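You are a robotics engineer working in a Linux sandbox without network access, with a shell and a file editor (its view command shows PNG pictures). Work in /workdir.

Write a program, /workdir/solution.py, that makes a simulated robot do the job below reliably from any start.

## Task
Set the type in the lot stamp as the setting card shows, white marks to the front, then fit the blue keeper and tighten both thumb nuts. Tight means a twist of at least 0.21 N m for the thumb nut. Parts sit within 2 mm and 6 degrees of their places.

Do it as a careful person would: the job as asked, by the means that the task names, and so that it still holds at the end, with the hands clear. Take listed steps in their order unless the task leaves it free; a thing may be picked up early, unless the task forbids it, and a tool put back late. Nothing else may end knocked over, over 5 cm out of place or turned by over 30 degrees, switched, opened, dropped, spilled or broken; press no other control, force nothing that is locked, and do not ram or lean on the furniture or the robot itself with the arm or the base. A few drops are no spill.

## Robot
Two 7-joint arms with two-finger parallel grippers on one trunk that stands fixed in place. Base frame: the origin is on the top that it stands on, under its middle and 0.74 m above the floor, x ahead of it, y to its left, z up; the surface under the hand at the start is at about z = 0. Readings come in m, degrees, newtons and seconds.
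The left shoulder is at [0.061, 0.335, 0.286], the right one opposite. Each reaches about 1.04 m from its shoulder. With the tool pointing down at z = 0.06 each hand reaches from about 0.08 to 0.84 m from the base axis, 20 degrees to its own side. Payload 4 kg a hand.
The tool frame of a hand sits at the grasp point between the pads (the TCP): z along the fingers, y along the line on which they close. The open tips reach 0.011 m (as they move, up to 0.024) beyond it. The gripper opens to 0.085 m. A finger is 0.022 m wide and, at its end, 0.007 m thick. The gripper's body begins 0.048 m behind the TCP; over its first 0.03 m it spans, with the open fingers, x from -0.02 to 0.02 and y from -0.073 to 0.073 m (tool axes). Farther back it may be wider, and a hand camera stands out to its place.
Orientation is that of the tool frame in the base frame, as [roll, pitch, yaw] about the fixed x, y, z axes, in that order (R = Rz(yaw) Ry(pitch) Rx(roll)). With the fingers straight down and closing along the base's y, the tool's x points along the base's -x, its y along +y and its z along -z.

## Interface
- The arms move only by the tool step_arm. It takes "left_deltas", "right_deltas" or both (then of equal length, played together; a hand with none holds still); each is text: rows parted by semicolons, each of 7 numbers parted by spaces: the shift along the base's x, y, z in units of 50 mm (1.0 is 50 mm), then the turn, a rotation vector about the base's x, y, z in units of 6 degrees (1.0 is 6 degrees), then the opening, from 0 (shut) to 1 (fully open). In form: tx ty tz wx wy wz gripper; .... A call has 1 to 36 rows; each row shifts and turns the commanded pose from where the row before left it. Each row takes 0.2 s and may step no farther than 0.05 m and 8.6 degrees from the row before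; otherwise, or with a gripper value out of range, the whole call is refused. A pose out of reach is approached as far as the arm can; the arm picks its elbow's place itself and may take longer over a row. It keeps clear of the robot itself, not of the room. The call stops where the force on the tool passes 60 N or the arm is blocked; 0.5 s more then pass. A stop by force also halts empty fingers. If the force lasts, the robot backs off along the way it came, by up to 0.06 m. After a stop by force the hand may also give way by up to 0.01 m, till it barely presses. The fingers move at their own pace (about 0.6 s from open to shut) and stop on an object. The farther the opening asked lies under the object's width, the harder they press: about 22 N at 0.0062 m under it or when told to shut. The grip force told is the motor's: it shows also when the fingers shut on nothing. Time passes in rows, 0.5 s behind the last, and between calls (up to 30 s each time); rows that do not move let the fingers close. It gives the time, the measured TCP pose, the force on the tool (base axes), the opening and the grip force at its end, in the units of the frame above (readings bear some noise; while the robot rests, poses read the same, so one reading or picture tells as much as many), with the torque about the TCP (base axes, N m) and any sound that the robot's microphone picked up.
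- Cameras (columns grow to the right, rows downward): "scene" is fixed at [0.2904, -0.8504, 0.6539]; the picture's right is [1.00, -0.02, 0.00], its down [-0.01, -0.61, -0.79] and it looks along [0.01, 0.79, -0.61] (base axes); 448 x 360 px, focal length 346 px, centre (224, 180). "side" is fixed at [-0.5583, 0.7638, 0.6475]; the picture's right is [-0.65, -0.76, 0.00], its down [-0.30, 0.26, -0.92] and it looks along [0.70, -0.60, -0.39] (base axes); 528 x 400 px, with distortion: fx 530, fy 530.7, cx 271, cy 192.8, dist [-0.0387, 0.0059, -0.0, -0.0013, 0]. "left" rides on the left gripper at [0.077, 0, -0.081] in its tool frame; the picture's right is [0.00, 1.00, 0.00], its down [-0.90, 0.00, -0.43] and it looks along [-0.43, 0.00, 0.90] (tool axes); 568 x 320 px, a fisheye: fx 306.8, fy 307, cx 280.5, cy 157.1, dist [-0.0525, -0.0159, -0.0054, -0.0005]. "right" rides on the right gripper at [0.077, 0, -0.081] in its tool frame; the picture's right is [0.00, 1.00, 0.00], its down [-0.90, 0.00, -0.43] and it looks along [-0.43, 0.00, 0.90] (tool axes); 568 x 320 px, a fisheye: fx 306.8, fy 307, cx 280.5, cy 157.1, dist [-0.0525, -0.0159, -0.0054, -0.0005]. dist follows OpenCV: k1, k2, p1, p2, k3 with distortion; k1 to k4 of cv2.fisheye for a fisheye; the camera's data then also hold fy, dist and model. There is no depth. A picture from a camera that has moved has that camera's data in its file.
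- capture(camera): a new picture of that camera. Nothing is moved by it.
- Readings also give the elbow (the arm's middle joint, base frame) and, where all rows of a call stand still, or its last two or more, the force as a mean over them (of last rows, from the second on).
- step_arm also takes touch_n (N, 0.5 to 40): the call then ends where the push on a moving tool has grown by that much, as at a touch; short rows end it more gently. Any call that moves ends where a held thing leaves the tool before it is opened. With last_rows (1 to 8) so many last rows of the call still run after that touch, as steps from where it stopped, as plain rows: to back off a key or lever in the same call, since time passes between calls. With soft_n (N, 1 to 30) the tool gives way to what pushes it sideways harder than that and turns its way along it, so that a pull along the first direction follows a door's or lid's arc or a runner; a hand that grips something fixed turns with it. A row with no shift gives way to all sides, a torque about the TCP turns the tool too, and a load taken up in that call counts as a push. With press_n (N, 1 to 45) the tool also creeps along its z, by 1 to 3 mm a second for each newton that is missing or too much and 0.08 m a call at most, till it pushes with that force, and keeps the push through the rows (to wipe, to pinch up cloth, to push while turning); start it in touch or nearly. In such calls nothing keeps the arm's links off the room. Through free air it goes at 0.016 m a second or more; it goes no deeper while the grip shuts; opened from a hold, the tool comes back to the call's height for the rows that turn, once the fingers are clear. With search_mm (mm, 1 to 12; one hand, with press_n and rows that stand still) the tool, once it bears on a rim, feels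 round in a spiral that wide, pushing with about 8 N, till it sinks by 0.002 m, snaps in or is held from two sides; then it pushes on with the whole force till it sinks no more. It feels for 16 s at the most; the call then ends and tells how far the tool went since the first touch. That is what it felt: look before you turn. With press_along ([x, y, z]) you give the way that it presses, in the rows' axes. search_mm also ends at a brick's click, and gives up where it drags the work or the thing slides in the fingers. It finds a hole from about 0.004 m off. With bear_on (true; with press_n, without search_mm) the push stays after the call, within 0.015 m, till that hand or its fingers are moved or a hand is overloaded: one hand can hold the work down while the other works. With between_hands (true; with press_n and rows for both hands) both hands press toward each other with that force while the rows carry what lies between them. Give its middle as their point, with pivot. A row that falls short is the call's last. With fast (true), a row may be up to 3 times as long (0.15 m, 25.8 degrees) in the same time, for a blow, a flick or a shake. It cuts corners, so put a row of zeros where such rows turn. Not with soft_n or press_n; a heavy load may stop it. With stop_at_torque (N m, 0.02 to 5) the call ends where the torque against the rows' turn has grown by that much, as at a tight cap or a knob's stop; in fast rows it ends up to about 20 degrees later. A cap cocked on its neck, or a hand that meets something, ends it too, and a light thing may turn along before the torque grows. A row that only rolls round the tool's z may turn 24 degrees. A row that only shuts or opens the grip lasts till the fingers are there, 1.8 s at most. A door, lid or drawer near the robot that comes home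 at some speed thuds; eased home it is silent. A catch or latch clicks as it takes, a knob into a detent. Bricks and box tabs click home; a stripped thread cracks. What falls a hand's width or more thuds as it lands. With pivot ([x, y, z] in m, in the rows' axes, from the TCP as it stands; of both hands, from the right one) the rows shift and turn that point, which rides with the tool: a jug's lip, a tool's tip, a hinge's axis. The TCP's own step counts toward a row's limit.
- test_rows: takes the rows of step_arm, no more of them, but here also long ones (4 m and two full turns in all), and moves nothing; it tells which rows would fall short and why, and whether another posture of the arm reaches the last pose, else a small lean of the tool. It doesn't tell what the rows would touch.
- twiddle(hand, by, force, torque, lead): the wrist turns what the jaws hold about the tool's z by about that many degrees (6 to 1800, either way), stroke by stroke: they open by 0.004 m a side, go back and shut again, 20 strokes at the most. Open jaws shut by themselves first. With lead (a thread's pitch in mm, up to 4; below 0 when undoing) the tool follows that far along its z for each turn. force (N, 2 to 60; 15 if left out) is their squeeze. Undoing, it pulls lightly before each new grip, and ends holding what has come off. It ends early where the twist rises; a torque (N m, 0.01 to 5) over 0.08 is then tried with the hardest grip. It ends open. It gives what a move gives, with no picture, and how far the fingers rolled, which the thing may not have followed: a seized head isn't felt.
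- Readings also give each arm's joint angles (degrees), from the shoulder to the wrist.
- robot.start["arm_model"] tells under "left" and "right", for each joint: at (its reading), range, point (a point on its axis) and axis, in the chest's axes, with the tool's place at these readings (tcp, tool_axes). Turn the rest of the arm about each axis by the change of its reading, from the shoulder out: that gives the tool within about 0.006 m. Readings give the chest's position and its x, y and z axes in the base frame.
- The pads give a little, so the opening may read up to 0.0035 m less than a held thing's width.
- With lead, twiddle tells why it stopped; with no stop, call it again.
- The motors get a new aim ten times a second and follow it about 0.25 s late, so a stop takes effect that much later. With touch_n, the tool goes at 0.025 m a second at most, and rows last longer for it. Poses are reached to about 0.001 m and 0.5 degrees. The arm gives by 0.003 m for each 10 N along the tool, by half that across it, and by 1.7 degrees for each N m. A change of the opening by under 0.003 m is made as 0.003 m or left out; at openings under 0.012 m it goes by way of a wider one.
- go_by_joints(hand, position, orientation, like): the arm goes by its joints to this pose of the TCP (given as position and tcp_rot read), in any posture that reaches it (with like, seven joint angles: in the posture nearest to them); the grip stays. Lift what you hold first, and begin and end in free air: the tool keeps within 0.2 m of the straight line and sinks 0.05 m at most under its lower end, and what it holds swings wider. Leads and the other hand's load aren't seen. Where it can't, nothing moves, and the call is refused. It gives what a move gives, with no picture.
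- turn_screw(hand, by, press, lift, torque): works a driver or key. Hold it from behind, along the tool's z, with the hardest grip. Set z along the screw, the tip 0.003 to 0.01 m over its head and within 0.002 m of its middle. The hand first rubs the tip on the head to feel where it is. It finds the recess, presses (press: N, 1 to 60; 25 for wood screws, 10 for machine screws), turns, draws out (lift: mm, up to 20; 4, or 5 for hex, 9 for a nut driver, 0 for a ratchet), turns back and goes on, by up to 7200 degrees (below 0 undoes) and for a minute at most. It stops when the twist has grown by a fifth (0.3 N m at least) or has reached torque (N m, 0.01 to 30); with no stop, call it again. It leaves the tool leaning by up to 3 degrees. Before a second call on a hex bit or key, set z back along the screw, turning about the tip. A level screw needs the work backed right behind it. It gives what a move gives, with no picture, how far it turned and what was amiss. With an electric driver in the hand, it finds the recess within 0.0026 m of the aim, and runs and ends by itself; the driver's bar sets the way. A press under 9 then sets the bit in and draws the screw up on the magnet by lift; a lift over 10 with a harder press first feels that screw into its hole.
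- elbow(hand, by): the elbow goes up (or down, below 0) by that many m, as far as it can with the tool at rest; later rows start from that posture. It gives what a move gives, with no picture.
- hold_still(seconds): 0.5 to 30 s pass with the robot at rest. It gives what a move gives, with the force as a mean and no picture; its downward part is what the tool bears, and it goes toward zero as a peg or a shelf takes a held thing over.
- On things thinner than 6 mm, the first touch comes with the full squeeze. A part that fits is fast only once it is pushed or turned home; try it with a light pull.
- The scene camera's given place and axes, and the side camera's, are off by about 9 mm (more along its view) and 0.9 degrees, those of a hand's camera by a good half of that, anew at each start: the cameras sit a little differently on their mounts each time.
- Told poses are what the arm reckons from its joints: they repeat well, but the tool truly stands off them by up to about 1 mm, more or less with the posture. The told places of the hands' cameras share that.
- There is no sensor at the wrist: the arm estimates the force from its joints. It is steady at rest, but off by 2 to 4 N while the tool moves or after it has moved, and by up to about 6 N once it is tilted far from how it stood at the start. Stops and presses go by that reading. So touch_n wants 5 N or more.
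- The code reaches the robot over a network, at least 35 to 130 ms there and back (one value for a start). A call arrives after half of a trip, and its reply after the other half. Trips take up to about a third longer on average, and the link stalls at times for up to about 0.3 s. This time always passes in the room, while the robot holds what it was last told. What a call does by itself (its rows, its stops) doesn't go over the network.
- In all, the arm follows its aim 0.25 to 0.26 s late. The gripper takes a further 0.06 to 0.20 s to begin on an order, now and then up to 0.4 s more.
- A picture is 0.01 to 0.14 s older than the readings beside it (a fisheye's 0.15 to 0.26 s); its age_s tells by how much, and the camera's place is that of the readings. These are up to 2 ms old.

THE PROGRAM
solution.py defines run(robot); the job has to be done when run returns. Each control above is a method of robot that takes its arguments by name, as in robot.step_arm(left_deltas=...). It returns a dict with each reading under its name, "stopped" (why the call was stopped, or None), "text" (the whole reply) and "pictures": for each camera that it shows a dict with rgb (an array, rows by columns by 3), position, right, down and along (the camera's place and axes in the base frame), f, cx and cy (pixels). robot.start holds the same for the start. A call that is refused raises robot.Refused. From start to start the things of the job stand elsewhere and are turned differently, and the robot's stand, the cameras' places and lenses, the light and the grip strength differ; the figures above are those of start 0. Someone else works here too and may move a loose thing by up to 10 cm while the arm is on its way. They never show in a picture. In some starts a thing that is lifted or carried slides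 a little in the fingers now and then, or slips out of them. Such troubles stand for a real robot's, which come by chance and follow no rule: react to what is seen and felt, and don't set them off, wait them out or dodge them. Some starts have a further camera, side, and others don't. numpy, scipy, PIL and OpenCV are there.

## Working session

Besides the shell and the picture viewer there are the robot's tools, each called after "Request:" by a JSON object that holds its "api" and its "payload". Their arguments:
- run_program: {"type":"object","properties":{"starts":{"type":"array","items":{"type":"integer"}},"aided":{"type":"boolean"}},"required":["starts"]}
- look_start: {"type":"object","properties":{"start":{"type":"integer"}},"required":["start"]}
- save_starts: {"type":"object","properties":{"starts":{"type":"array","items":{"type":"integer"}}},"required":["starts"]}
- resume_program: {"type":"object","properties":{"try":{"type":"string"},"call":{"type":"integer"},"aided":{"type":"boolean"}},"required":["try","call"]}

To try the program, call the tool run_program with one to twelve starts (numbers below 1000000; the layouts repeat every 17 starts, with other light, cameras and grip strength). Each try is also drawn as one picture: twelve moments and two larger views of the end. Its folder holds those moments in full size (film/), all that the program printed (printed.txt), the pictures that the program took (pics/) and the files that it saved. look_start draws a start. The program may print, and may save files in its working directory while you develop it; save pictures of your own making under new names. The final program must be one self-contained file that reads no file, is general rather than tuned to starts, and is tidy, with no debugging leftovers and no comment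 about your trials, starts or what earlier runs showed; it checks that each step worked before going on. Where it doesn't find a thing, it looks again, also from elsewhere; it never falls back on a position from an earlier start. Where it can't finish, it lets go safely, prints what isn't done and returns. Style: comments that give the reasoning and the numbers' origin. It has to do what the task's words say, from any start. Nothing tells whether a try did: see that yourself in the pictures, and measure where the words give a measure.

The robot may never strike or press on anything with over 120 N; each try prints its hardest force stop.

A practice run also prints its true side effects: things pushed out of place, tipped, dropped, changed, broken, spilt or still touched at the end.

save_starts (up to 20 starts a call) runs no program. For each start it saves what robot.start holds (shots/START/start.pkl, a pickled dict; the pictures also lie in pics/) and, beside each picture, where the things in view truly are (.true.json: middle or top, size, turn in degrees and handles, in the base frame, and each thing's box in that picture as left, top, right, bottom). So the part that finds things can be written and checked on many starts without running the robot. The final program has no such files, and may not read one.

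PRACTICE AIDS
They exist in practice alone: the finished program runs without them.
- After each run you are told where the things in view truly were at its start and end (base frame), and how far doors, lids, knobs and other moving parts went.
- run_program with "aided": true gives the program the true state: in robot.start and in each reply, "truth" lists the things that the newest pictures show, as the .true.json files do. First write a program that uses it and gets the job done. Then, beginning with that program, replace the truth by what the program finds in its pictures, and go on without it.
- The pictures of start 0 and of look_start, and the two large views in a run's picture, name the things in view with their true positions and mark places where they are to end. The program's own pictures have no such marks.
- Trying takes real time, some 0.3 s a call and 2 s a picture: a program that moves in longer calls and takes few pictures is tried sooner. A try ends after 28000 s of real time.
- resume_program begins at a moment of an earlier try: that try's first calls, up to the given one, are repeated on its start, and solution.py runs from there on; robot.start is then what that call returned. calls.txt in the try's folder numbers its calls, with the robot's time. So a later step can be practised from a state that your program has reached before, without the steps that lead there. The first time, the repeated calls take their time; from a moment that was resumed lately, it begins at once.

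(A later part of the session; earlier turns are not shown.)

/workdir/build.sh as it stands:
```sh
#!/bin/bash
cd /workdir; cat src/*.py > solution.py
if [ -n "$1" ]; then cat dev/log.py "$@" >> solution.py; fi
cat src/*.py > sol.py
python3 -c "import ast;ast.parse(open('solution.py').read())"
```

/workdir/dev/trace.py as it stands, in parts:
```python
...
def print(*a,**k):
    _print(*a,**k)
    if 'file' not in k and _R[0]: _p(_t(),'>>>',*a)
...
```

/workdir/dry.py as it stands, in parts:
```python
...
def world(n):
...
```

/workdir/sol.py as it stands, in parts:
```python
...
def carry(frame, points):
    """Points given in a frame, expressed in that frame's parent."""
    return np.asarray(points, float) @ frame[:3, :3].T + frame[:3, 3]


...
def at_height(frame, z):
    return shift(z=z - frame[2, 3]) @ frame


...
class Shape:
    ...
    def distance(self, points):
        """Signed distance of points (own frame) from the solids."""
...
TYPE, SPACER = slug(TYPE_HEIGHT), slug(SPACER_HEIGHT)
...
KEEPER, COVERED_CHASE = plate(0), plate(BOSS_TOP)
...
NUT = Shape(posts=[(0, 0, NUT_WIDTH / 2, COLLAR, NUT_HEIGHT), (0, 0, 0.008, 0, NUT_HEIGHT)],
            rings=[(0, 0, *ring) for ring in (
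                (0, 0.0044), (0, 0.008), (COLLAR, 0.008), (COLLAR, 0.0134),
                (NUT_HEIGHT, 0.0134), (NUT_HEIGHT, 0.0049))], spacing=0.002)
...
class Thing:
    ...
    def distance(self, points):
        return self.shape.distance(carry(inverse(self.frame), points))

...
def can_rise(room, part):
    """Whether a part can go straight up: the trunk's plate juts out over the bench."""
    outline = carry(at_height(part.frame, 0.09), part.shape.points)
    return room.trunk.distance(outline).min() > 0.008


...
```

```bash
cd /workdir && sed -n 1,260p src/70_job.py
```

```text
# --------------------------------------------------------------------------
# Keeping track of the parts
# --------------------------------------------------------------------------

def close_look(room, part, frame):
    """A picture of the place where a part would be at frame; None if there is no taking one."""
    sides = (FRONT, BACK) if part.shape is KEEPER else (RIGHT, FRONT, LEFT, BACK)
    return observe(room, carry(frame, part.shape.middle), 0.2, sides, (0, 15, -15))


def is_at(room, part, frame, view, within, **limits):
    """Whether a view shows the part within so much of a frame; if so, that is noted."""
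    last, part.frame = part.frame, frame
    if view and confirm(room, part, view, **limits) and apart(part.frame, frame) < within:
        room.note(part, part.frame)
        return True
    part.frame = last
    return False


def fit_chase(room, frame, view, others=()):
    """The chase's frame by a view, and its support."""
    _, shape, inside = room.chase_looks(frame)
    # Its edges lie close together, so several short searches are safer than a long one.
    fits = [fit(shape, levelled(frame) @ shift(x, y), [view], loose(0.003, 0.003, yaw=1.5),
                (3, 2, 1.5), [*others, *inside])
            for x, y in itertools.product((0, -0.002, 0.002), repeat=2)]
    return max(fits, key=lambda result: result[1])


def locate_chase(room):
    """From a close picture that has both its ends, which is given back; None if it does not
    show. A look from higher up comes in between if the chase has gone far."""
    strays = [thing for thing in room.things if thing.shape in COLOURS and thing not in room.fitted]
    for distance in (0.24, 0.44, 0.27):
        point = carry(room.chase.frame, (0, 0, CHASE_TOP))
        view = observe(room, point, distance, (FRONT, BACK), (-15, 0, 15))
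        if view is None:
            continue
        outline, guesses = room.chase_looks(room.chase.frame)[0], chase_guesses(room, [view])
        guesses += [fit(outline, frame, [view], loose(0.01, 0.01, yaw=3), (10, 6))[0]
                    for frame in guesses]
        frame, support = max((fit_chase(room, guess, view, strays) for guess in guesses),
                             key=lambda result: result[1])
        if support > 0.5:
            room.move_chase(frame)
            if distance < 0.3:
                return view
    return None


def relocate(room, part):
    """Find a part that has been moved or dropped, searching outward from where it last was."""
    room.forget(part)
    room.overview, last, tried = [], pose(part.middle), []
    shapes = (SPACER, NUT) if part.shape in (SPACER, NUT) else (part.shape,)

    def finder(views):
        # Two pictures are needed to tell how high a thing lies. On top of its like, a part does
        # not show from above, so the last place is a lead in any case.
        leads = [*sightings(room, views, part.shape), (0.15, last)] if len(views) > 1 else []
        leads = [(strength - 0.25 * apart(place, last), place) for strength, place in leads
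                 if all(apart(place, other) > 0.012 for other in tried)]
        # A new picture costs less than a close look at a faint lead.
        for _, place in sorted(leads, key=lambda lead: -lead[0])[:2]:
            tried.append(place)
            found = study(room, shapes, place)
            if found and found.shape is part.shape:
                return found
        return None

    x, y, _ = carry(inverse(room.chase.frame), part.middle)
    stations = [(x - 0.05, y - 0.03), (x + 0.05, y + 0.03)]
    stations += sorted(STATIONS, key=lambda station: np.hypot(station[0] - x, station[1] - y))
    room.note(part, search(room, f"the {part.name} again", finder, stations).frame)
    part.tumbled, part.set_aside = part.shape is TYPE, False


# --------------------------------------------------------------------------
# Taking and setting parts
# --------------------------------------------------------------------------

TOUCH = 6.0     # N; the force reading drifts by up to 4 N on the move
HOME = 10.0     # N with which a part is pushed to the end of its way
STUCK = 15.0    # N: a pull that no loose part needs
LEAD = 0.00125  # of the studs' M8 thread
# N m: a nut that has come down; the 0.21 asked for and a margin; what a strong grip can give.
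SNUG, PROOF, FIRM = 0.15, 0.24, 0.35

# A part's final frame in the chase's, and the heights at which its underside meets the rim
# of its seat and at which it comes to rest there; a nut has its thread still to go from that.
Seat = collections.namedtuple("Seat", "name frame rim rest")
SEATS = ([Seat(f"pocket {number}", shift(x, 0, POCKET_FLOOR), CHASE_TOP, POCKET_FLOOR)
          for number, x in enumerate(POCKETS, 1)]
         + [Seat("the keeper", shift(z=BOSS_TOP), STUD_TOP, BOSS_TOP)]
         + [Seat(f"the {side} thumb nut", shift(x, 0, KEEPER_TOP), STUD_TOP, 0.062)
            for side, x in zip(("left", "right"), STUDS)])


def reach_round(move):
    """Bring the open jaws down round the part."""
    arm, part, (grasp, width) = move.arm, move.part, move.grasp
    arm.grip = width + SLACK
    # A change of posture takes the hand high up, which is no place to risk a slip.
    crossings = arm.crossings(overhead(move.pick), overhead(move.place))
    arm.travel(overhead(move.pick), [move.pick], [[*way, move.place] for way in crossings])
    if not confirm(arm.room, part, arm.look()):
        arm.dead_ends.append(move.pick)
        raise Trouble(f"the {part.name} is not in its place")
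    pick = part.frame @ grasp
    tips = carry(pick, [(x, 0, tip_reach(width)) for x in (-PAD_HALF, PAD_HALF)])
    arm.go([drawn_back(pick, part.shape.span(part.frame)[1] - tips[:, 2].min() + 0.006)])
    if arm.feel([pick], TOUCH, 0.003):
        arm.dead_ends.append(pick)
        raise Trouble(f"the fingers met something at the {part.name}")
    # Seen between the fingers, the part's place is free of the arm's own error.
    view = arm.look()
    confirm(arm.room, part, view, (3, 2, 1.5))
    part.face = face_of(view, part.frame)


def grip(move):
    """Close the jaws on the part that is between them."""
    arm, part, (grasp, width) = move.arm, move.part, move.grasp
    offset, spin = difference(inverse(grasp), inverse(arm.tool) @ part.frame)
    arm.set_grip(0.0)
    # The pads' give makes the opening read up to 3.5 mm short.
    if not -0.0035 < arm.opening - width < 0.0018:
        arm.dead_ends.append(move.pick)
        raise Trouble(f"the fingers did not close on the {part.name}")
    # The jaws centre the part and square it to themselves; the rest stays as it was.
    arm.load, arm.hold = part, advance(inverse(grasp), offset * (1, 0, 1), spin * (0, 1, 0))
    arm.load_width, arm.load_origin = arm.opening, part.frame
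    arm.room.forget(part)


def lift(arm):
    """Lift the gripped part clear."""
    if arm.feel([drawn_back(arm.aim, 0.015)], STUCK, 0.004):
        raise Trouble(f"the {arm.load.name} does not come free")
    check_grip(arm)
    arm.go([overhead(arm.aim)], stride=0.015)
    check_grip(arm)


def check_grip(arm):
    # The nut's knurl alone makes a difference of 1.2 mm.
    if abs(arm.opening - arm.load_width) > 0.0015:
        raise Trouble(f"the {arm.load.name} has slipped")


def sight_load(arm, view):
    """Measure where the held part sits in the fingers."""
    room, part = arm.room, arm.load
    check_grip(arm)
    expected, others = view.tool @ arm.hold, [room.chase, *room.fitted]
    if part.shape is TYPE:
        # Between dark pads and over its own shadow, its edges are too faint to go by.
        frame, score = follow_face(part.face, expected, view)
    else:
        pads = view.tool @ shift(z=tip_reach(arm.opening) - 0.005)
        frame, support = fit(part.shape, expected, [view], loose(0.001, 0.0005, 0, 0, 0.5, 0.5),
                             (3, 2, 1.5), others, pads)
        # As with type, what looks like a marked shift along the pads may be a slide downward.
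        if apart(frame, expected) > 0.001 or support < 0.6:
            slid, merit = max((fit(part.shape, shift(z=-slide) @ expected, [view],
                                   loose(0.0001, 0.0005, 0.002, 0, 1, 0.5), (3, 2, 1.5), others,
                                   pads) for slide in np.arange(0, 0.011, 0.002)),
                              key=lambda result: result[1])
            if merit > support - 0.05 and slid[2, 3] < expected[2, 3] - 0.001:
                frame = slid
        score = likeness(part, frame, [view], others)
    if score < 0.5 or lean(frame) > 6:
        raise Trouble(f"the {part.name} has shifted in the fingers")
    arm.hold = inverse(view.tool) @ frame


def sight_seat(arm, view, seat):
    """Measure the chase in the picture that shows the held part too: that takes out the arm's
    own error. Under the keeper too little of it shows, and a nut has only its stud to go by."""
    room, part = arm.room, arm.load
    if part.shape is NUT:
        offset = find_stud(view, room.chase.frame @ levelled(seat.frame))
        frame = None if offset is None else pose(offset) @ room.chase.frame
    elif part.shape is KEEPER:
        frame = room.chase.frame
    else:
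        held = Thing(part.shape, view.tool @ arm.hold)
        frame, support = fit_chase(room, room.chase.frame, view, [held])
        frame = frame if support > 0.4 else None
    if frame is None:
        raise Trouble("the chase is not in its place")
    room.move_chase(frame)


def wiggle(arm, radius):
    """Press lightly while going out to a small circle, twice round it and back in."""
    count = np.arange(25)
    size = np.minimum(1, np.minimum(count / 8, (24 - count) / 3))
    angle = count * np.pi / 4
    # The hand also turns to and fro, by what moves the keeper's holes half that far.
    path = np.column_stack([np.cos(angle), np.sin(angle), np.zeros((25, 3)),
                            np.sin(0.6 * angle) / (2 * STUDS[1])]) * radius * size[:, None]
    arm.play([*np.diff(path, axis=0), *np.zeros((4, 6))], press_n=8, press_along=[0, 0, -1])


def insert(move, seat):
    """Bring the held part down into its seat."""
    arm, part, room = move.arm, move.part, move.arm.room
    final = inverse(room.chase.frame) @ move.goal

    def target(level):
        return room.chase.frame @ at_height(final, level) @ inverse(arm.hold)

    def is_in():
        check_grip(arm)
        return (arm.tool @ arm.hold)[2, 3] - room.chase.frame[2, 3] < (seat.rim + seat.rest) / 2

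    arm.travel(overhead(move.place), [move.place])
    view = arm.look()
    sight_load(arm, view)
    sight_seat(arm, view, seat)
    for radius in (0.0014, 0.0028):
        arm.go([target(seat.rim + 0.004)], stride=0.01)
        view = arm.look()
        sight_load(arm, view)
        if part.shape is not NUT:    # which now hides its stud
            sight_seat(arm, view, seat)
        arm.feel([target(seat.rim + 0.002), target(seat.rest - 0.005)], HOME)
        if is_in():
            return
        wiggle(arm, radius)
        if is_in():
            arm.feel([shift(z=-0.012) @ arm.tool], HOME)
            return
    raise Trouble(f"the {part.name} does not go into its place")


def let_go(arm, frame):
    arm.room.note(arm.load, frame)
    arm.load = None


def release(arm, frame):
    """Open the jaws and draw them up off the part, which should then rest at frame."""
    let_go(arm, frame)
    arm.set_grip(min(arm.load_width + SLACK + 0.002, FULL_OPENING))
    arm.go([drawn_back(arm.aim, 0.03)], stride=0.008)


def put_down(arm, goal):
    """Put the held part on the bench. It may hang lower in the fingers than is known, by up
    to the 25 mm that the pads cover, so it is carried that much higher and lowered by feel."""
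    place = goal @ inverse(arm.hold)
    arm.go([drawn_back(arm.aim, max(LOW + 0.025 - arm.aim[2, 3], 0))], stride=0.015)
    arm.travel(drawn_back(overhead(place), 0.025), [place])
    arm.go([drawn_back(place, 0.025)], stride=0.015)
    arm.feel([drawn_back(place, -0.004)], TOUCH)
```

```bash
cd /workdir && sed -n 260,490p src/70_job.py; cat dry2.py
```

```text
    arm.feel([drawn_back(place, -0.004)], TOUCH)
    release(arm, goal)


def sight_nut(room, nut, view):
    """Find how far down its stud a nut is; tells whether it is on the stud at all. One view
    cannot tell height from a shift, but turning the nut has centred the jaws on it."""
    others = room.around(nut)
    frame, support = max((fit(NUT, levelled(view.tool, z), [view], loose(0.0005, 0.0005, 0.003),
                              (3, 2, 1.5), others) for z in KEEPER_TOP + np.arange(-2, 6) * 0.002),
                         key=lambda result: result[1])
    if support < 0.5 or likeness(nut, frame, [view], others) < 0.5:
        return False
    nut.frame = at_height(nut.frame, max(frame[2, 3], room.chase.frame[2, 3] + KEEPER_TOP))
    return True


def twist(arm, nut, degrees, torque):
    """Turn the nut that is between the jaws; tells whether it resisted with that torque."""
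    stopped = arm.call("twiddle", by=degrees, lead=1000 * LEAD, torque=torque)["stopped"]
    arm.grip = arm.opening
    if stopped and "torque" not in stopped:
        raise Trouble(f"the nut could not be turned: {stopped}")
    if not sight_nut(arm.room, nut, arm.look()):
        raise Trouble("the nut is not on its stud")
    # The hand follows the lead even if the pads slip, so it is brought back to the nut's height.
    grip_level = (nut.frame @ setting_grasps(NUT)[0].tool)[2, 3]
    arm.go([pointing_down(at_height(arm.aim, grip_level)[:3, 3], arm.aim)], stride=0.003)
    return bool(stopped)


def tighten(arm, nut):
    """Run the nut that is between the jaws down its stud, and make it tight."""
    def to_go():
        return nut.frame[2, 3] - arm.room.chase.frame[2, 3] - KEEPER_TOP

    # A call has time for about 900 degrees.
    if not any(twist(arm, nut, np.clip(360 * to_go() / LEAD, 0, 660) + 240, SNUG)
               for _ in range(8)):
        raise Trouble("the nut does not come down")
    if to_go() > 0.0025:
        raise Trouble("the nut binds before it is down")
    # The torque's reading chatters, so it must stop the turn twice. A weak grip slips on the
    # knurl before that, yet each stroke adds a little; then a lesser torque is the proof.
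    firm = 0
    for _ in range(6):
        firm += twist(arm, nut, 60, FIRM)
        if firm == 2:
            break
    if firm < 2 and not any(twist(arm, nut, 60, PROOF) for _ in range(3)):
        raise Trouble("the nut does not get tight")
    arm.go([drawn_back(arm.aim, 0.03)], stride=0.008)


def free_hand(arm):
    """Put down whatever the hand still holds, and get clear of the bench."""
    room, part = arm.room, arm.load
    if part is not None:
        part.frame = arm.tool @ arm.hold
        # Jaws that have lost their hold take a moment to shut.
        arm.load = None
        arm.set_grip(0.0)
        arm.load = part if arm.opening > 0.006 else None
    if arm.load is None:
        if arm.grip == 0:
            arm.set_grip(min(arm.opening + SLACK, FULL_OPENING))
    elif norm((part.frame - arm.load_origin)[:3, 3]) < 0.02:
        # It has barely left its place, and goes back there.
        arm.feel([drawn_back(arm.aim, -0.02)], TOUCH)
        release(arm, arm.load_origin)
    else:
        arm.go([overhead(arm.aim, 0)], stride=0.01, strict=False)
        part.frame = arm.tool @ arm.hold
        grasp = Grasp(inverse(arm.hold), arm.opening)
        # An upright part is stood on the bench; any other gets back the attitude that it had.
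        stance = on_bench(part.shape, np.eye(4) if lean(part.frame) < 10 else arm.load_origin)
        move = cheapest([Move(arm, part, grasp, spot @ stance, rank / 20)
                         for rank, spot in enumerate(free_spots(room, part))])
        if move is None:
            raise Trouble(f"there is no place to put the {part.name} down")
        put_down(arm, move.goal)
    arm.go([overhead(arm.aim, 0)], stride=0.01, strict=False)


# --------------------------------------------------------------------------
# The job
# --------------------------------------------------------------------------

def next_move(room, part, seat):
    """The best move towards its seat for a part, and the planner that found it."""
    rises, ready = can_rise(room, part), lean(part.frame) < 10 and not part.tumbled
    for planner, applies in (direct_move, rises and ready), (detour, rises), (drag, True):
        move = applies and planner(room, part, room.chase.frame @ seat.frame)
        if move:
            return move, planner
    # Ways that have failed get another chance.
    for arm in room.arms:
        arm.dead_ends = []
    raise Trouble(f"there is no way to take the {part.name}")


def advance_part(room, part, seat):
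    """Make one move with a part; tells whether it is then fitted."""
    if part.shape is KEEPER:
        locate_chase(room)
    if part.tumbled and lean(part.frame) < 10:
        views = []
        find_front(room, part, views)
        if views and resemblance(part.glyph, part.frame, views) < 0.5:
            relocate(room, part)
    move, planner = next_move(room, part, seat)
    arm = move.arm
    on_stud = planner is direct_move and part.shape is NUT and apart(part.frame, move.goal) < 0.006
    reach_round(move)
    if on_stud:
        tighten(arm, part)
        return True
    grip(move)
    if planner is drag:
        start = arm.tool
        arm.feel([move.place @ inverse(move.pick) @ arm.aim], HOME, 0.004)
        check_grip(arm)
        release(arm, pose((arm.tool - start)[:3, 3] * (1, 1, 0)) @ part.frame)
        return False
    lift(arm)
    if planner is detour:
        put_down(arm, move.goal)
        part.set_aside = True
        return False
    insert(move, seat)
    if part.shape is NUT:
        let_go(arm, room.chase.frame @ at_height(seat.frame, seat.rest))
        tighten(arm, part)
        return True
    release(arm, room.chase.frame @ seat.frame)
    if not confirm(room, part, arm.look(), (3, 2, 1.5), loose(0.0005, 0.0005, yaw=0.5)):
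        raise Trouble(f"the {part.name} is not in its seat")
    return True


def is_seated(room, part, seat):
    """Whether a new picture shows the part in its seat, or a nut anywhere on its thread."""
    view = close_look(room, part, room.chase.frame @ seat.frame)
    if view is None:
        return False
    # From one posture of the arm to another, things seem to shift by up to 3 mm. So the chase
    # is measured in the same picture, unless the keeper may be hiding it.
    if part.shape is KEEPER:
        return is_at(room, part, room.chase.frame @ seat.frame, view, 0.005)
    frame, support = fit_chase(room, room.chase.frame, view,
                               [Thing(part.shape, room.chase.frame @ seat.frame)])
    room.move_chase(frame if support > 0.4 else room.chase.frame)
    heights, rise = ((0.002, 0.006), 0.004) if part.shape is NUT else ((0,), 0)
    return any(is_at(room, part, shift(z=z) @ room.chase.frame @ seat.frame, view, 0.002,
                     spread=loose(0.0007, 0.0007, rise, yaw=1)) for z in heights)


def recover(room, part, seat, origin):
    """After a failure: free the hand and find the part; tells whether it is then fitted."""
    for _ in range(2):
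        # A part that has slipped once may well fall while it is being put down.
        try:
            free_hand(room.worker)
            break
        except Trouble as trouble:
            print(f"While freeing the hand: {trouble}.")
    else:
        raise Trouble("the hand cannot be freed")
    locate_chase(room)
    if apart(part.frame, room.chase.frame @ seat.frame) < 0.03 and is_seated(room, part, seat):
        return part.shape is not NUT    # which has still to be tightened
    # A part that stood upright may still do so; any other pose is better found afresh.
    last = part.frame if part in room.things else origin
    if (apart(part.frame, last) > 0.03 or lean(last) > 10
            or not is_at(room, part, last, close_look(room, part, last), 0.01, least=0.65)):
        relocate(room, part)
    return False


def install(room, part, seat):
    """Get a part into its seat, by way of the bench if it needs a new grasp."""
    for arm in room.arms:
        arm.dead_ends = []
    # A part that falls over takes three moves to set, and may fall again in any of them.
    for _ in range(30):
        origin = part.frame
        try:
            fitted = advance_part(room, part, seat)
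        except Trouble as trouble:
            print(f"Trying again for {seat.name}: {trouble}.")
            fitted = recover(room, part, seat, origin)
        if fitted:
            room.fitted[part] = seat.frame
            room.move_chase(room.chase.frame)
            return
    raise Trouble(f"the {part.name} could not be fitted")


def check_row(room):
    """Every piece must show its sign, and its white mark must be to the front."""
    def is_right(part):
        return likeness(part, part.frame, views, [room.chase]) > 0.4 and (
            part.shape is SPACER or marking(part.frame, views, [room.chase]) > 0)

    views = [locate_chase(room)]
    if views[0] is None:
        raise Trouble("cannot find the chase again")
    for part, seat in zip(room.fitted, SEATS):
        if not is_right(part):
            views += filter(None, [look_at_front(room, part.frame)])
            if not is_right(part):
                raise Trouble(f"{seat.name} does not show what the card asks for")


def run(robot):
    room = Room(robot)
    try:
        for part, seat in zip(survey(room), SEATS):
            if part.shape is KEEPER:
                check_row(room)
            install(room, part, seat)
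        print("The stamp is set, the keeper is on and both nuts are tight.")
    except Trouble as trouble:
        left = ", ".join(seat.name for seat in SEATS[len(room.fitted):])
        print(f"Stopped, because {trouble}. Not done: {left}.")
    for arm in room.arms:
        try:
            free_hand(arm)
            arm.go([at_height(arm.aim, max(arm.aim[2, 3], 0.18))], strict=False)
        except Trouble as trouble:
            print(f"The {arm.name} hand is not clear: {trouble}.")
"""displaced parts: python3 dry2.py name count seed [run]"""
import sys,time,numpy as np,lay,multiprocessing as mp
from sol import *
from dry import world
cv2.setNumThreads(1)
def stage(n,name,which):
    m,room=world(n); C=room.chase.frame; done=[]
    order=list('1KRG_3452_7P')+['keeper','nut','nut']; idx=[i for i,c in enumerate(order) if c==name][which if name!='keeper' else 0]
    for c,seat in list(zip(order,SEATS))[:idx]:
        p=[t for t in room.things if t.name==c and t not in done][0]; done.append(p); room.fitted[p]=seat.frame
    room.move_chase(C)
    return m,room,[t for t in room.things if t.name==name and t not in done][0],SEATS[idx]
def free(room,part,F):
    P=carry(F,np.vstack([part.shape.points,part.shape.core]))
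    return min(t.distance(P).min() for t in room.obstacles if t is not part)>.003
def one(job):
    name,seed,run=job; rng=np.random.default_rng(seed); n=int(rng.integers(17)); m,room,part,seat=stage(n,name,int(rng.integers(2)))
    for _ in range(200):
        a,d=rng.uniform(0,2*np.pi),rng.uniform(.04,.1); F=shift(d*np.cos(a),d*np.sin(a))@part.frame
        if free(room,part,F): break
    else: return seed,n,None,'nofree',0
    part.frame=F; P=(*part.middle[:2].round(3).tolist(),round(heading(F))); log=[]; t=time.time()
    for a in room.arms: a.go([at_height(a.tool,.36)])
    for k in range(7):
        try: mv,pl=next_move(room,part,seat); final=pl is direct_move
        except Trouble: log.append('NONE'); break
        a=mv.arm; log.append('%s%d/%d%s%s'%(a.name[0],slant(mv.pick).round(),slant(mv.place).round(),'' if final else '*' if pl is detour else 'DRAG','@%d'%round(1000*carry(mv.grasp.tool,(0,0,.02))[0]) if name=='keeper' else ''))
        if run:
            try:
                a.grip=mv.grasp.width+SLACK; a.travel(overhead(mv.pick),[mv.pick],[[*w,mv.place] for w in a.crossings(overhead(mv.pick),overhead(mv.place))]); a.go([mv.pick]); room.forget(part); a.load=part; a.hold=inverse(mv.grasp.tool)
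                if pl is drag: a.go([mv.place])
                else: a.go([overhead(mv.pick)]); a.travel(drawn_back(overhead(mv.place),.025*(not final)),[mv.place]); a.go([mv.place])
                a.load=None; a.go([overhead(mv.place)])
            except Trouble as e:
                log.append('TROUBLE(%s%s)'%('loaded ' if a.load else '',str(e)[-40:])); a.load=None; room.note(part,part.frame); continue
        room.note(part,mv.goal); part.set_aside=True
        if final: break
    else: log.append('NONE(endless)')
    return seed,n,P,' '.join(log),time.time()-t
if __name__=='__main__':
    name,count,seed=sys.argv[1],int(sys.argv[2]),int(sys.argv[3]); run=len(sys.argv)>4; bad=0; direct=0
    seeds=range(seed,seed+count) if count else map(int,sys.argv[4].split(','))
    with mp.Pool(2) as p:
        for s,n,P,log,t in p.imap(one,[(name,s,run) for s in seeds]):
            bad+='NONE' in log; direct+=' ' not in log and 'NONE' not in log
            if 'NONE' in log or 'DRAG' in log or 'TROUBLE' in log or t>25 or not count: print(s,n,P,log,'%ds'%t,flush=True)
    print(name,'none',bad,'direct',direct,'of',count)
```

```bash
cd /workdir && export OMP_NUM_THREADS=1 OPENBLAS_NUM_THREADS=1 && ./build.sh >/dev/null && (time timeout 550 python3 dry2.py keeper 120 0 run) 2>&1 | tail -50; cat dry.py | head -60
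```

```text
3 13 (0.171, -0.06, -46) r0/0DRAG@0 r0/0@0 3s
4 12 (0.102, -0.048, -71) l0/0DRAG@90 l10/10@0 2s
10 13 (0.188, -0.061, -46) r0/0DRAG@0 r0/0@0 0s
11 2 (0.09, 0.009, 84) r0/0DRAG@120 r0/0@0 1s
14 2 (0.113, 0.072, 84) r0/0DRAG@60 r0/0@0 1s
22 13 (0.178, -0.105, -46) r0/0DRAG@-30 r0/0@0 6s
33 14 (0.1, 0.023, -81) r0/0DRAG@-120 r0/0@0 1s
38 4 (0.127, -0.004, 100) r0/0DRAG@120 r0/0@0 2s
39 16 (0.081, 0.057, 102) r0/0DRAG@120 r0/0@0 1s
47 1 (0.144, -0.001, 72) r15/15*@29 r0/0DRAG@60 r20/20@1 2s
48 2 (0.108, -0.031, 84) r0/0DRAG@120 r0/0@0 2s
59 13 (0.186, -0.114, -46) r0/0DRAG@-30 r0/0@0 7s
65 2 (0.104, 0.002, 84) r0/0DRAG@120 r0/0@0 1s
66 16 (0.112, 0.027, 102) r0/0DRAG@120 r20/20@-1 4s
70 10 (0.258, 0.327, 9) l0/0DRAG@60 l10/10@0 11s
71 16 (0.093, 0.03, 102) r0/0DRAG@90 r0/0@0 1s
74 3 (0.104, -0.008, -67) l0/0DRAG@120 l20/20@1 2s
93 16 (0.055, 0.101, 102) r0/0DRAG@30 r10/10@0 1s
97 2 (0.101, 0.038, 84) r0/0DRAG@90 r10/10@0 1s
107 1 (0.135, -0.002, 72) r0/0DRAG@90 r0/0@0 1s
keeper none 0 direct 92 of 120

real	1m18.002s
user	2m29.262s
sys	0m1.756s
import sys,time,numpy as np,lay
from sol import *
from mock import Mock
SEAT={}
for row,(x0,y) in zip(('12345','7CFGJ','KPR'),((-.384,-.08),(-.384,.03),(.216,.03))):
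    for i,c in enumerate(row): SEAT[c]=(x0+.042*i,y)
CARDS={0:(0.568,-0.075,-85)}
def world(n):
    m=Mock(n); room=Room(m); T=lay.truths(n); C=lay.chase_of(T)
    room.chase=Thing(CHASE,C,'chase'); room.things=[room.chase]+[Thing(HOLDER,C@shift(x,y),'holder') for x,y in((-.3,-.08),(-.3,.03),(.3,.03))]
    room.things+=[Thing(TYPE,C@shift(*SEAT[c],.008),c) for c in SEAT]
    room.walls=[Thing(Shape([((-2,.33,0),(2,1,2))]),C)]
    card=C@shift(0,.14)
    for t in T:
        F=flat(*t['centre'][:2],t['yaw'])
        if 'card' in t['name']: card=F@shift(0,-.0965)
        if 'nut' in t['name']: room.things.append(Thing(NUT,F,'nut'))
        if 'keeper' in t['name']: room.things.append(Thing(KEEPER,F,'keeper'))
        if 'spacer' in t['name']:
            if t['tilt']==90: F=F@shift(z=.01)@turn(X,90)@shift(z=-.017)
            if t['tilt']==61: F=F@shift(z=.014)@turn(Y,-61)@shift(z=-.017)
            room.things.append(Thing(SPACER,F,'_'))
    room.walls.append(Thing(CARD,card@turn(X,62)))
    room.worker=room.arms[n!=10]
    for a in room.arms: a.calibrated=True
    return m,room
def do(m,room,part,goals,log):
    for k in range(4):
        t=time.time(); final=True
        mv=direct_move(room,part,goals)
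        if mv is None: final=False; mv=detour(room,part)
        if mv is None: log.append(part.name+':NONE'); return
        a=mv.arm; log.append('%s:%s%d/%d%s'%(part.name,a.name[0],slant(mv.pick).round(),slant(mv.place).round(),'' if final else '*'))
        try:
            a.set_grip(.085); a.travel(overhead(mv.pick),[mv.pick]); a.set_grip(mv.grasp.width); a.go([mv.pick]); room.things.remove(part); a.load=part; a.hold=inverse(mv.grasp.tool)
            a.go([overhead(mv.pick)]); a.travel(overhead(mv.place),[mv.place]); a.go([mv.place]); a.load=None; part.frame=mv.goal; part.set_aside=True; room.things.append(part); a.go([overhead(mv.place)])
        except Trouble as e: log.append('TROUBLE(%s)'%e); a.load=None; return
        if time.time()-t>8: log.append('[%ds]'%(time.time()-t))
        if final: return
if __name__=='__main__':
  for n in map(int,sys.argv[1:]):
    t=time.time(); m,room=world(n); C=room.chase.frame; log=[]; done=[]
    for a in room.arms: a.go([at_height(a.tool,.36)])
    for c,x in list(zip('1KRG_3452_7P',POCKETS))+[('keeper',0),('nut',-.122),('nut',.122)]:
        p=[t for t in room.things if t.name==c and t not in done][0]; done.append(p)
        G=C@shift(x,0,{'keeper':.046,'nut':.054}.get(c,.02))
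        do(m,room,p,G,log)
    print(n,' '.join(log),'|',round(m.t),m.calls,round(m.least,3),m.bad,round(time.time()-t))
```

```bash
cd /workdir && cat src/40_room.py && cat src/30_arm.py
```

```text
# --------------------------------------------------------------------------
# What is known of the bench
# --------------------------------------------------------------------------

class Room:
    def __init__(self, robot):
        self.robot, self.readings = robot, dict(robot.start)
        self.walls = []         # tall things that the arm's links must miss too
        self.things = []        # the parts on the bench
        self.chase = None
        self.fitted = {}        # the parts that are in the stamp, with their frames in its frame
        self.overview = []      # pictures from high up
        self.worker = None      # the arm that moved last
        self.arms = [Arm(self, "left"), Arm(self, "right")]
        # As the hand cameras show it: a plate on a pedestal, a mast that leans back from
        # that, and the columns that the arms stand on.
        self.trunk = Thing(Shape(
            [((-0.12, -0.03, 0.088), (0.075, 0.03, 0.109)),
             ((-0.3, -0.025, 0.1), (0.03, 0.025, 0.8))],
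            [(0, 0, 0.049, 0, 0.09)] + [(*arm.foot[:2], 0.052, 0, 0.29) for arm in self.arms]),
            np.eye(4))

    def ask(self, control, **arguments):
        """Call the robot and keep its newest readings."""
        try:
            reply = getattr(self.robot, control)(**arguments)
        except self.robot.Refused as refusal:
            raise Trouble(f"{control} was refused: {refusal}") from None
        self.readings.update(reply)
        return reply

    @property
    def hands(self):
        """The arms that can be used, the one at work first."""
        arms = [arm for arm in self.arms if arm.calibrated] or self.arms
        return sorted(arms, key=lambda arm: arm is not self.worker)

    def forget(self, part):
        self.things = [thing for thing in self.things if thing is not part]

    def note(self, part, frame):
        """The part is at rest there."""
        self.forget(part)
        part.frame = frame
        self.things.append(part)

    def chase_looks(self, frame):
        """The chase's outline, its finer edges and what hides them, if it is at frame.
        Once the row is full its pockets mislead, and once the keeper is on, that is what shows."""
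        inside = [Thing(part.shape, frame @ local) for part, local in self.fitted.items()
                  if part.shape is not KEEPER]
        if len(self.fitted) > len(POCKETS):
            return COVERED_CHASE, COVERED_CHASE, inside
        return CHASE_OUTLINE, CHASE if len(inside) < len(POCKETS) else FULL_CHASE, inside

    def move_chase(self, frame):
        """The chase stands loose, and what is fitted goes with it."""
        self.chase.frame = frame
        for part, local in self.fitted.items():
            part.frame = frame @ local

    @property
    def obstacles(self):
        return [self.trunk, *self.walls, *self.things]

    def around(self, part):
        """The things that are near enough to hide some of a part."""
        return [thing for thing in self.obstacles
                if thing is not part and thing.distance(part.middle) < 0.15]

    def clearance(self, points, ignore=()):
        """The least distance of the points from the bench and what stands on it."""
        points = points.reshape(-1, 3)
        # The bench is level and flat, so a millimetre and a half over it is as good as five.
        lowest = points[:, 2].min()
        least = lowest + 0.0036 if lowest > 0.0014 else 0.0
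        least = min(least, self.trunk.distance(points).min() - 0.012)
        for wall in self.walls:
            least = min(least, wall.distance(points).min() - 0.003)
        low = points[points[:, 2] < STUD_TOP + 0.04]
        for thing in self.things:
            near = low[norm(low[:, :2] - thing.middle[:2], axis=1) < thing.shape.radius + 0.04]
            if len(near) and thing not in ignore:
                least = min(least, thing.distance(near).min())
        return least


# --------------------------------------------------------------------------
# One arm: kinematics, routes and moves
# --------------------------------------------------------------------------

JOINT_MARGIN = 4.0      # degrees that a planned way keeps from every joint's end
LOW, HIGH = 0.125, 0.36  # TCP heights: a held part clears the studs; the hand clears the card
CROSSING_GAP = 0.015    # what the hand and its load keep from everything while crossing


def pointing_down(position, like):
    """The tool at position, fingers straight down and closing the same way as in like."""
    yaw = np.degrees(np.arctan2(like[1, 1], like[0, 1])) + 90
    return flat(*position[:2], yaw, position[2]) @ DOWN


class Arm:
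    def __init__(self, room, name):
        self.room, self.name = room, name
        start = room.robot.start
        model = start["arm_model"][name]
        chest = pose(start["chest position"], np.array(start["chest axes"]).T)
        self.zero = np.radians(model["at"])
        self.limits = np.radians(model["range"])
        # Near a straight wrist, joints 5 and 7 flip round and end at their stops.
        self.limits[5, 0] = np.radians(8)
        self.pivots = carry(chest, model["point"])
        self.axes = np.array(model["axis"]) @ chest[:3, :3].T
        self.axes /= norm(self.axes, axis=1, keepdims=True)
        self.rest_tool = chest @ pose(model["tcp"], np.array(model["tool_axes"]).T)
        self.foot = self.pivots[0] * (1, 1, 0)

        self.mount = inverse(self.tool) @ camera_pose(start["pictures"][name])
        self.mount_error = np.eye(4)
        self.mount_doubt = 0.008    # how far the fingers may be from their place in a picture
        self.aim = self.tool        # the commanded pose
        self.fixes = 1              # how many readings that is a mean of
        self.grip = FULL_OPENING    # the opening last asked for
        self.load = None            # the part that it holds,
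        self.hold = None            # that part's frame in the tool's,
        self.load_width = None      # the opening when it was gripped,
        self.load_origin = None     # and its frame then
        self.way_back = []          # from where it has stepped aside to
        self.dead_ends = []         # poses that it has tried for in vain
        self.calibrated = False     # whether its camera's true place has been found

    def reading(self, what):
        return self.room.readings[f"{self.name}_{what}"]

    @property
    def tool(self):
        angles = Rotation.from_euler("xyz", self.reading("tcp_rot"), degrees=True)
        return pose(self.reading("position"), angles.as_matrix())

    @property
    def joints(self):
        return np.radians(self.reading("joint angles"))

    @property
    def opening(self):
        return self.reading("grip_width")

    # ---- kinematics

    def forward(self, joints):
        """The tool's pose, the Jacobian and the joints' places."""
        frame, pivots, axes = np.eye(4), [], []
        for pivot, axis, angle in zip(self.pivots, self.axes, joints - self.zero):
            pivots.append(frame[:3, :3] @ pivot + frame[:3, 3])
            axes.append(frame[:3, :3] @ axis)
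            rotation = rotation_of(axis * angle)
            frame = frame @ pose(pivot - rotation @ pivot, rotation)
        tool, pivots, axes = frame @ self.rest_tool, np.array(pivots), np.array(axes)
        return tool, np.vstack([np.cross(axes, tool[:3, 3] - pivots).T, axes.T]), pivots

    def follow(self, joints, path):
        """Joint angles along a path. The arm's controller takes the least joint motion for
        each step, and so does this; None if it loses the path."""
        trace, start = [], self.forward(joints)[0]
        for end in path:
            for goal in between(start, end, 0.05, 15):
                for _ in range(6):
                    tool, jacobian, _ = self.forward(joints)
                    error = np.concatenate(difference(tool, goal))
                    if norm(error) < 0.001:
                        break
                    joints = joints + jacobian.T @ np.linalg.solve(
                        jacobian @ jacobian.T + 1e-4 * np.eye(6), error)
                else:
                    return None
                trace.append(joints)
            start = end
        return np.array(trace)

    def margin(self, trace):
        """The least room, in degrees, that any joint has along a trace."""
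        if trace is None:
            return -np.inf
        links = np.array([self.forward(joints)[2][2:6] for joints in trace[::-3]])
        # 0.06 m: the links' radius and a little.
        if min((wall.distance(links).min() for wall in self.room.walls), default=1) < 0.06:
            return -np.inf
        # The wrist may bend either way. The elbow's stretched end leaves the arm stiff and
        # slow, so it counts half.
        trace = np.where(np.arange(7) == 5, np.abs(trace), trace)
        low, high = trace - self.limits[:, 0], self.limits[:, 1] - trace
        low[:, 3] /= 2
        return np.degrees(min(low.min(), high.min()))

    def posture(self, path):
        """Joint angles for a path's first pose from which the arm can follow the rest,
        elbow up if that will do; None if there are none."""
        wrist = carry(path[0], (0, 0, -0.31))
        shoulder = self.pivots[1]
        # The wrist's centre is 0.31 m behind the TCP; the links are 0.42 and 0.31 m long.
        for goal in path:
            if not 0.24 < norm(carry(goal, (0, 0, -0.31)) - shoulder) < 0.735:
                return None
        bearing = np.arctan2(*(wrist - shoulder)[1::-1])
        best, best_margin = None, JOINT_MARGIN
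        for swivel in (0, -35, 35, -70, 70):
            seed = np.radians([0, 30, swivel, 90, 0, 60, 0.0])
            place = self.forward(seed)[2][5] - shoulder
            seed[0] = (bearing - np.arctan2(place[1], place[0])) * self.axes[0, 2]
            # Roll the hand first, so that the other joints need not help with that.
            tool = self.forward(seed)[0]
            seed[6] = difference(tool, path[0])[1] @ self.forward(seed)[1][3:, 6]
            trace = self.follow(seed, path[:1])
            if trace is None:
                continue
            joints = (trace[-1] + np.pi) % (2 * np.pi) - np.pi
            margin = self.margin(self.follow(joints, path))
            if margin > best_margin:
                best, best_margin = joints, margin
            if best_margin > 10:
                break
        return best

    # ---- routes

    def clearance(self, poses, opening=None, ignore=(), loaded=True):
        """The least distance between the hand, at these poses, and the room's things."""
        points = hand_points(round(self.opening if opening is None else opening, 3))
        if self.load is not None and loaded:
            points = np.vstack([points, carry(self.hold, self.load.shape.points[::3])])
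        return self.room.clearance(np.array([carry(p, points) for p in poses]), ignore)

    def crossings(self, start, end):
        """Ways from one raised pose to another: turning either way round, on an arc about the
        arm's foot (which keeps the reach even) or straight, tilted or held upright."""
        closing = [np.degrees(np.arctan2(p[1, 1], p[0, 1])) for p in (start, end)]
        short = (closing[1] - closing[0] + 180) % 360 - 180
        upright = [pointing_down(p[:3, 3], p) for p in (start, end)]
        for (first, last), arc, yaw in itertools.product(
                ((start, end), upright), (True, False), (short, short - np.copysign(360, short))):
            move, spin = difference(first, pose(last[:3, 3], turn(Z, -yaw)[:3, :3] @ last[:3, :3]))
            a, b = (complex(*(p[:2, 3] - self.foot[:2])) for p in (first, last))
            count = int(max(norm(move) / 0.04, abs(yaw) / 20, np.degrees(norm(spin)) / 15)) + 1
            way = [first]
            for share in np.arange(1, count + 1) / count:
                step = advance(first, move * share, spin * share)
                step[:3, :3] = turn(Z, yaw * share)[:3, :3] @ step[:3, :3]
                if arc:
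                    spot = (abs(a) + (abs(b) - abs(a)) * share) * np.exp(
                        1j * (np.angle(a) + np.angle(b / a) * share))
                    step[:2, 3] = self.foot[:2] + (spot.real, spot.imag)
                way.append(step)
            yield [start, *way, end]

    def route(self, target, paths=((),), margin=JOINT_MARGIN):
        """A way up, across and down to target, after which one of the paths can follow."""
        here, tested = self.tool, 0
        for height in (LOW, 0.16, 0.22, HIGH):
            up, over = (at_height(p, max(height, p[2, 3])) for p in (here, target))
            # Next to the trunk the way's ends are themselves closer than the usual gap.
            gap = np.clip(self.clearance([up, over]) - 0.002, 0.003, CROSSING_GAP)
            # Likewise, an arm that stands at a joint's stop may stay near it on the way.
            least = np.clip(self.margin(self.follow(self.joints, [up])) - 3, -20, margin)
            for way in self.crossings(up, over):
                if self.clearance(way) < gap:
                    continue
                trace = self.follow(self.joints, way + [target])
                # The first steps only leave the place where the arm already is.
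                if trace is None or self.margin(trace[min(3, len(trace) - 1):]) < least:
                    continue
                if all(self.margin(self.follow(trace[-1], [target, *path])) < margin
                       for path in paths):
                    continue
                if self.passes(way + [target, *paths[0][:1]]):
                    return way + [target]
                tested += 1
                if tested == 5:
                    return None
        return None

    def passes(self, path):
        """Whether the robot itself finds the whole path in reach and clear of its own parts."""
        ends = path[:1] + path[1:-6][::len(path) // 26 + 1] + path[1:][-6:]
        return "fall short" not in self.room.ask("test_rows", **self.text(self.steps(ends)))["text"]

    def travel(self, target, onward=(), further=()):
        """Go to target over the things on the bench, by way of a new posture if need be.
        That must do for the onward pose, and should do for one of the further paths too."""
        self.claim(target[:3, 3])
        for paths in filter(None, ([[*onward, *path] for path in further], [onward])):
            way = self.route(target, paths)
            for remedy in (self.come_back, self.lift_elbow,
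                           functools.partial(self.new_posture, target, paths)):
                if way is None and remedy():
                    way = self.route(target, paths)
            if way:
                self.way_back = []
                self.go(way, stride=0.025 if self.load else 0.045)
                return
        self.dead_ends.append([target, *onward][-1])
        raise Trouble(f"the {self.name} arm finds no way to {target[:3, 3].round(3)}")

    def claim(self, *spots):
        """Have the other arm leave room for this one to go to these spots."""
        self.room.worker = self
        for other in self.room.arms:
            if other is not self:
                other.make_way(self, [self.tool[:3, 3], *spots])

    def lift_elbow(self):
        """The elbow drifts sideways from move to move; tells whether it had to be set up."""
        raised, swivel = np.degrees(self.joints[1:3])
        # With the upper arm near upright there is no telling which way is up for the elbow.
        if raised < 20 or not 25 < abs(swivel) < 120:
            return False
        self.call("elbow", by=0.3)
        return True

    def come_back(self):
        """Retrace the way by which the arm stepped aside; tells whether there was one."""
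        way, self.way_back = self.way_back, []
        if way:
            self.claim(*(step[:3, 3] for step in way[::3]))
            self.go(way, stride=0.045, strict=False)
        return bool(way)

    def new_posture(self, target, paths):
        """Take up a posture that suits target and one of the paths from there; tells whether it
        did. It is only done high over the middle of the bench, where the swing meets nothing."""
        way = carry(self.room.chase.frame, (0, -0.12, 0)) - self.foot
        hub = self.foot + 0.42 * way / norm(way) + HIGH * Z
        postures = (self.posture([target, *path]) for path in paths)
        joints = next((joints for joints in postures if joints is not None), None)
        way = next(self.crossings(at_height(target, LOW), pointing_down(hub, target)))
        trace = None if joints is None else self.follow(joints, way)
        if trace is None:
            return False
        # The last joint only rolls the hand. Asked for a roll near its stop, the robot would
        # choose a posture of its own.
        joints = np.r_[trace[-1, :6], np.clip(trace[-1, 6], -2.5, 2.5)]
        if self.margin(joints[None]) < JOINT_MARGIN:
            return False
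        self.claim(hub, target[:3, 3])
        ways = (self.route(pointing_down(hub, turn(Z, change) @ self.tool), margin=margin)
                for margin in (JOINT_MARGIN, -15, -60) for change in (0, 45, -45, 90, -90, 180))
        way = next(filter(None, ways), None)
        if way is None:
            return False
        self.go(way, stride=0.03, strict=False)
        return norm(self.tool[:3, 3] - hub) < 0.08 and self.swing(joints)

    def swing(self, joints, halvings=2):
        """Go by the joints; tells whether it did. What is refused whole may do in halves."""
        tool = self.forward(joints)[0]
        angles = Rotation.from_matrix(tool[:3, :3]).as_euler("xyz", degrees=True)
        try:
            reply = self.call("go_by_joints", position=tool[:3, 3].tolist(),
                              orientation=angles.tolist(), like=np.degrees(joints).tolist())
        except Trouble:
            return halvings > 0 and all(self.swing(end, halvings - 1)
                                        for end in ((self.joints + joints) / 2, joints))
        return not reply["stopped"]

    def make_way(self, worker, spots):
        """Get out of the way if the other arm needs room to reach these spots."""
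        spots = [*spots, *carry(self.room.chase.frame, [(x, 0, 0) for x in STUDS])]
        lane = np.vstack([np.linspace(worker.foot, spot, 12) for spot in spots])[:, :2]

        def gap(hand, elbow=None):
            # Each hand reaches out up to 0.11 m with its camera, so 0.34 m leaves plenty. An
            # elbow is slimmer; when it is up, it stands a third of the way out to the hand.
            elbow = (2 * self.foot + hand) / 3 if elbow is None else elbow
            return min(norm(lane - hand[:2], axis=1).min(),
                       norm(lane - elbow[:2], axis=1).min() + 0.08, 0.34)

        if gap(self.tool[:3, 3]) < 0.28 or self.tool[2, 3] <= LOW:
            self.step_aside(gap)
        hand = self.tool[:3, 3]
        if gap(hand, self.reading("elbow")) < min(gap(hand) - 0.02, 0.25):
            self.call("elbow", by=0.3)

    def step_aside(self, gap):
        """Swing round, high up, to the place with the widest gap."""
        # With the elbow out to one side, a long swing winds the shoulder up to its stops.
        self.lift_elbow()
        here = self.tool
        bearing = np.degrees(np.arctan2(*(here[:3, 3] - self.foot)[1::-1]))
        # At 0.4 m the upper arm stays off the upright, where joints 1 and 3 trade places.
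        places = [(carry(flat(*self.foot[:2], angle), (radius, 0, HIGH)), angle - bearing, radius)
                  for angle in range(-120, 121, 15) for radius in (0.4, 0.28)]
        places.sort(key=lambda place: (-gap(place[0]), -place[2], abs(place[1])))
        for place, swing, _ in places:
            if gap(place) < gap(here[:3, 3]) + 0.03 and here[2, 3] > HIGH - 0.05:
                return
            for change in (swing, swing + 90, swing - 90):
                target = pointing_down(place, turn(Z, change) @ here)
                way = self.clearance([target]) > 0.03 and self.route(target)
                if way:
                    self.way_back = way[-2::-1] + self.way_back
                    self.go(way, stride=0.045)
                    return

    # ---- moves

    def steps(self, poses):
        return [np.concatenate(difference(a, b)) for a, b in zip([self.aim, *poses], poses)]

    def text(self, steps):
        """Steps (shift, rotation vector) as the argument that step_arm takes."""
        rows = [[*step[:3] / 0.05, *np.degrees(step[3:]) / 6, self.grip / FULL_OPENING]
                for step in steps]
        return {f"{self.name}_deltas": ";".join(" ".join(f"{v:.5f}" for v in r) for r in rows)}

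    def call(self, control, **arguments):
        """One of the robot's own routines; where it leaves the commanded pose is not told."""
        reply = self.room.ask(control, hand=self.name, **arguments)
        self.aim, self.fixes = self.tool, 1
        return reply

    def play(self, steps, **options):
        """Send steps; gives the reason if the robot stopped them.

        Rows count from the commanded pose, round which the joints stick and slip by 0.3 mm.
        So that pose is kept by dead reckoning and as a running mean over the readings."""
        for first in range(0, len(steps), 36):
            batch = steps[first:first + 36]
            stopped = self.room.ask("step_arm", **self.text(batch), **options)["stopped"]
            for step in batch:
                self.aim = advance(self.aim, step[:3], step[3:])
            move, spin = difference(self.aim, self.tool)
            if stopped or norm(move) > 0.0015 or norm(spin) > 0.02:
                self.fixes = 0
            if np.any(batch) or not self.fixes:
                self.fixes = min(self.fixes + 1, 5)
                self.aim = advance(self.aim, move / self.fixes, spin / self.fixes)
            if stopped and self.load and "left the tool" in stopped:
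                raise Trouble(f"the {self.load.name} has slipped out of the fingers")
            if stopped:
                return stopped
        return None

    def line(self, path, stride, swing=8):
        """Steps along straight lines through the poses of path."""
        return self.steps([step for start, end in zip([self.aim, *path], path)
                           for step in between(start, end, stride, swing)])

    def go(self, path, stride=0.02, strict=True):
        """Through the poses of path, in free air."""
        # A reading taken under load is off by the arm's give, and so is the move after it.
        for way in (path, path[-1:]):
            stopped = self.play(self.line(way, stride))
            move, spin = difference(self.tool, path[-1])
            if stopped or norm(move) < 0.002 and norm(spin) < 0.03:
                break
        if stopped or strict and (norm(move) > 0.004 or norm(spin) > 0.04):
            raise Trouble(f"the {self.name} arm did not arrive: {stopped or 'it fell short'}")

    def feel(self, path, force, stride=0.002):
        """Through the poses of path till the push has grown by force; tells whether it did.
        The stop comes 0.25 s late, which at 2 mm a row adds another 8 N."""
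        return self.play(self.line(path, stride, 2), touch_n=force) is not None

        self.grip = opening
        self.play([np.zeros(6)] * 3)

    def look(self):
        """A picture at rest: the fisheye's are up to 0.26 s old."""
        self.room.ask("hold_still", seconds=0.6)
        picture = self.room.ask("capture", camera=self.name)["pictures"][self.name]
        return View(picture, self, self.opening)
```

```bash
cd /workdir && export OMP_NUM_THREADS=1 OPENBLAS_NUM_THREADS=1 && cat > t63.py <<'E'
from sol import *
from dry import world
for n in range(17):
    m,room=world(n)
    out=[]
    for p in room.things:
        if p.shape in (KEEPER,NUT,SPACER,TYPE):
            o=carry(at_height(p.frame,.09),p.shape.points); d=room.trunk.distance(o).min()
            if d<.05: out.append((p.name,round(d*1000), can_rise(room,p)))
    print(n,out)
E
python3 t63.py; (timeout 280 python3 dry2.py nut 150 0; timeout 280 python3 dry2.py _ 150 0) 2>&1 | tail -40
```

```text
0 []
1 [('keeper', 12, np.True_)]
2 []
3 []
4 [('keeper', 9, np.True_)]
5 []
6 []
7 []
8 []
9 []
10 [('_', 24, np.True_), ('keeper', 24, np.True_), ('nut', 48, np.True_)]
11 []
12 [('keeper', 25, np.True_), ('nut', 26, np.True_)]
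13 [('keeper', 9, np.True_)]
14 []
15 []
16 [('keeper', 38, np.True_)]
53 12 (0.129, -0.346, -118) NONE 3s
110 10 (0.041, 0.063, 55) NONE 7s
115 10 (0.065, 0.025, 55) NONE 3s
nut none 3 direct 116 of 150
77 1 (0.111, -0.284, -56) r60/60DRAG l0/0 2s
148 1 (0.133, -0.322, -56) NONE 3s
_ none 1 direct 125 of 150
```

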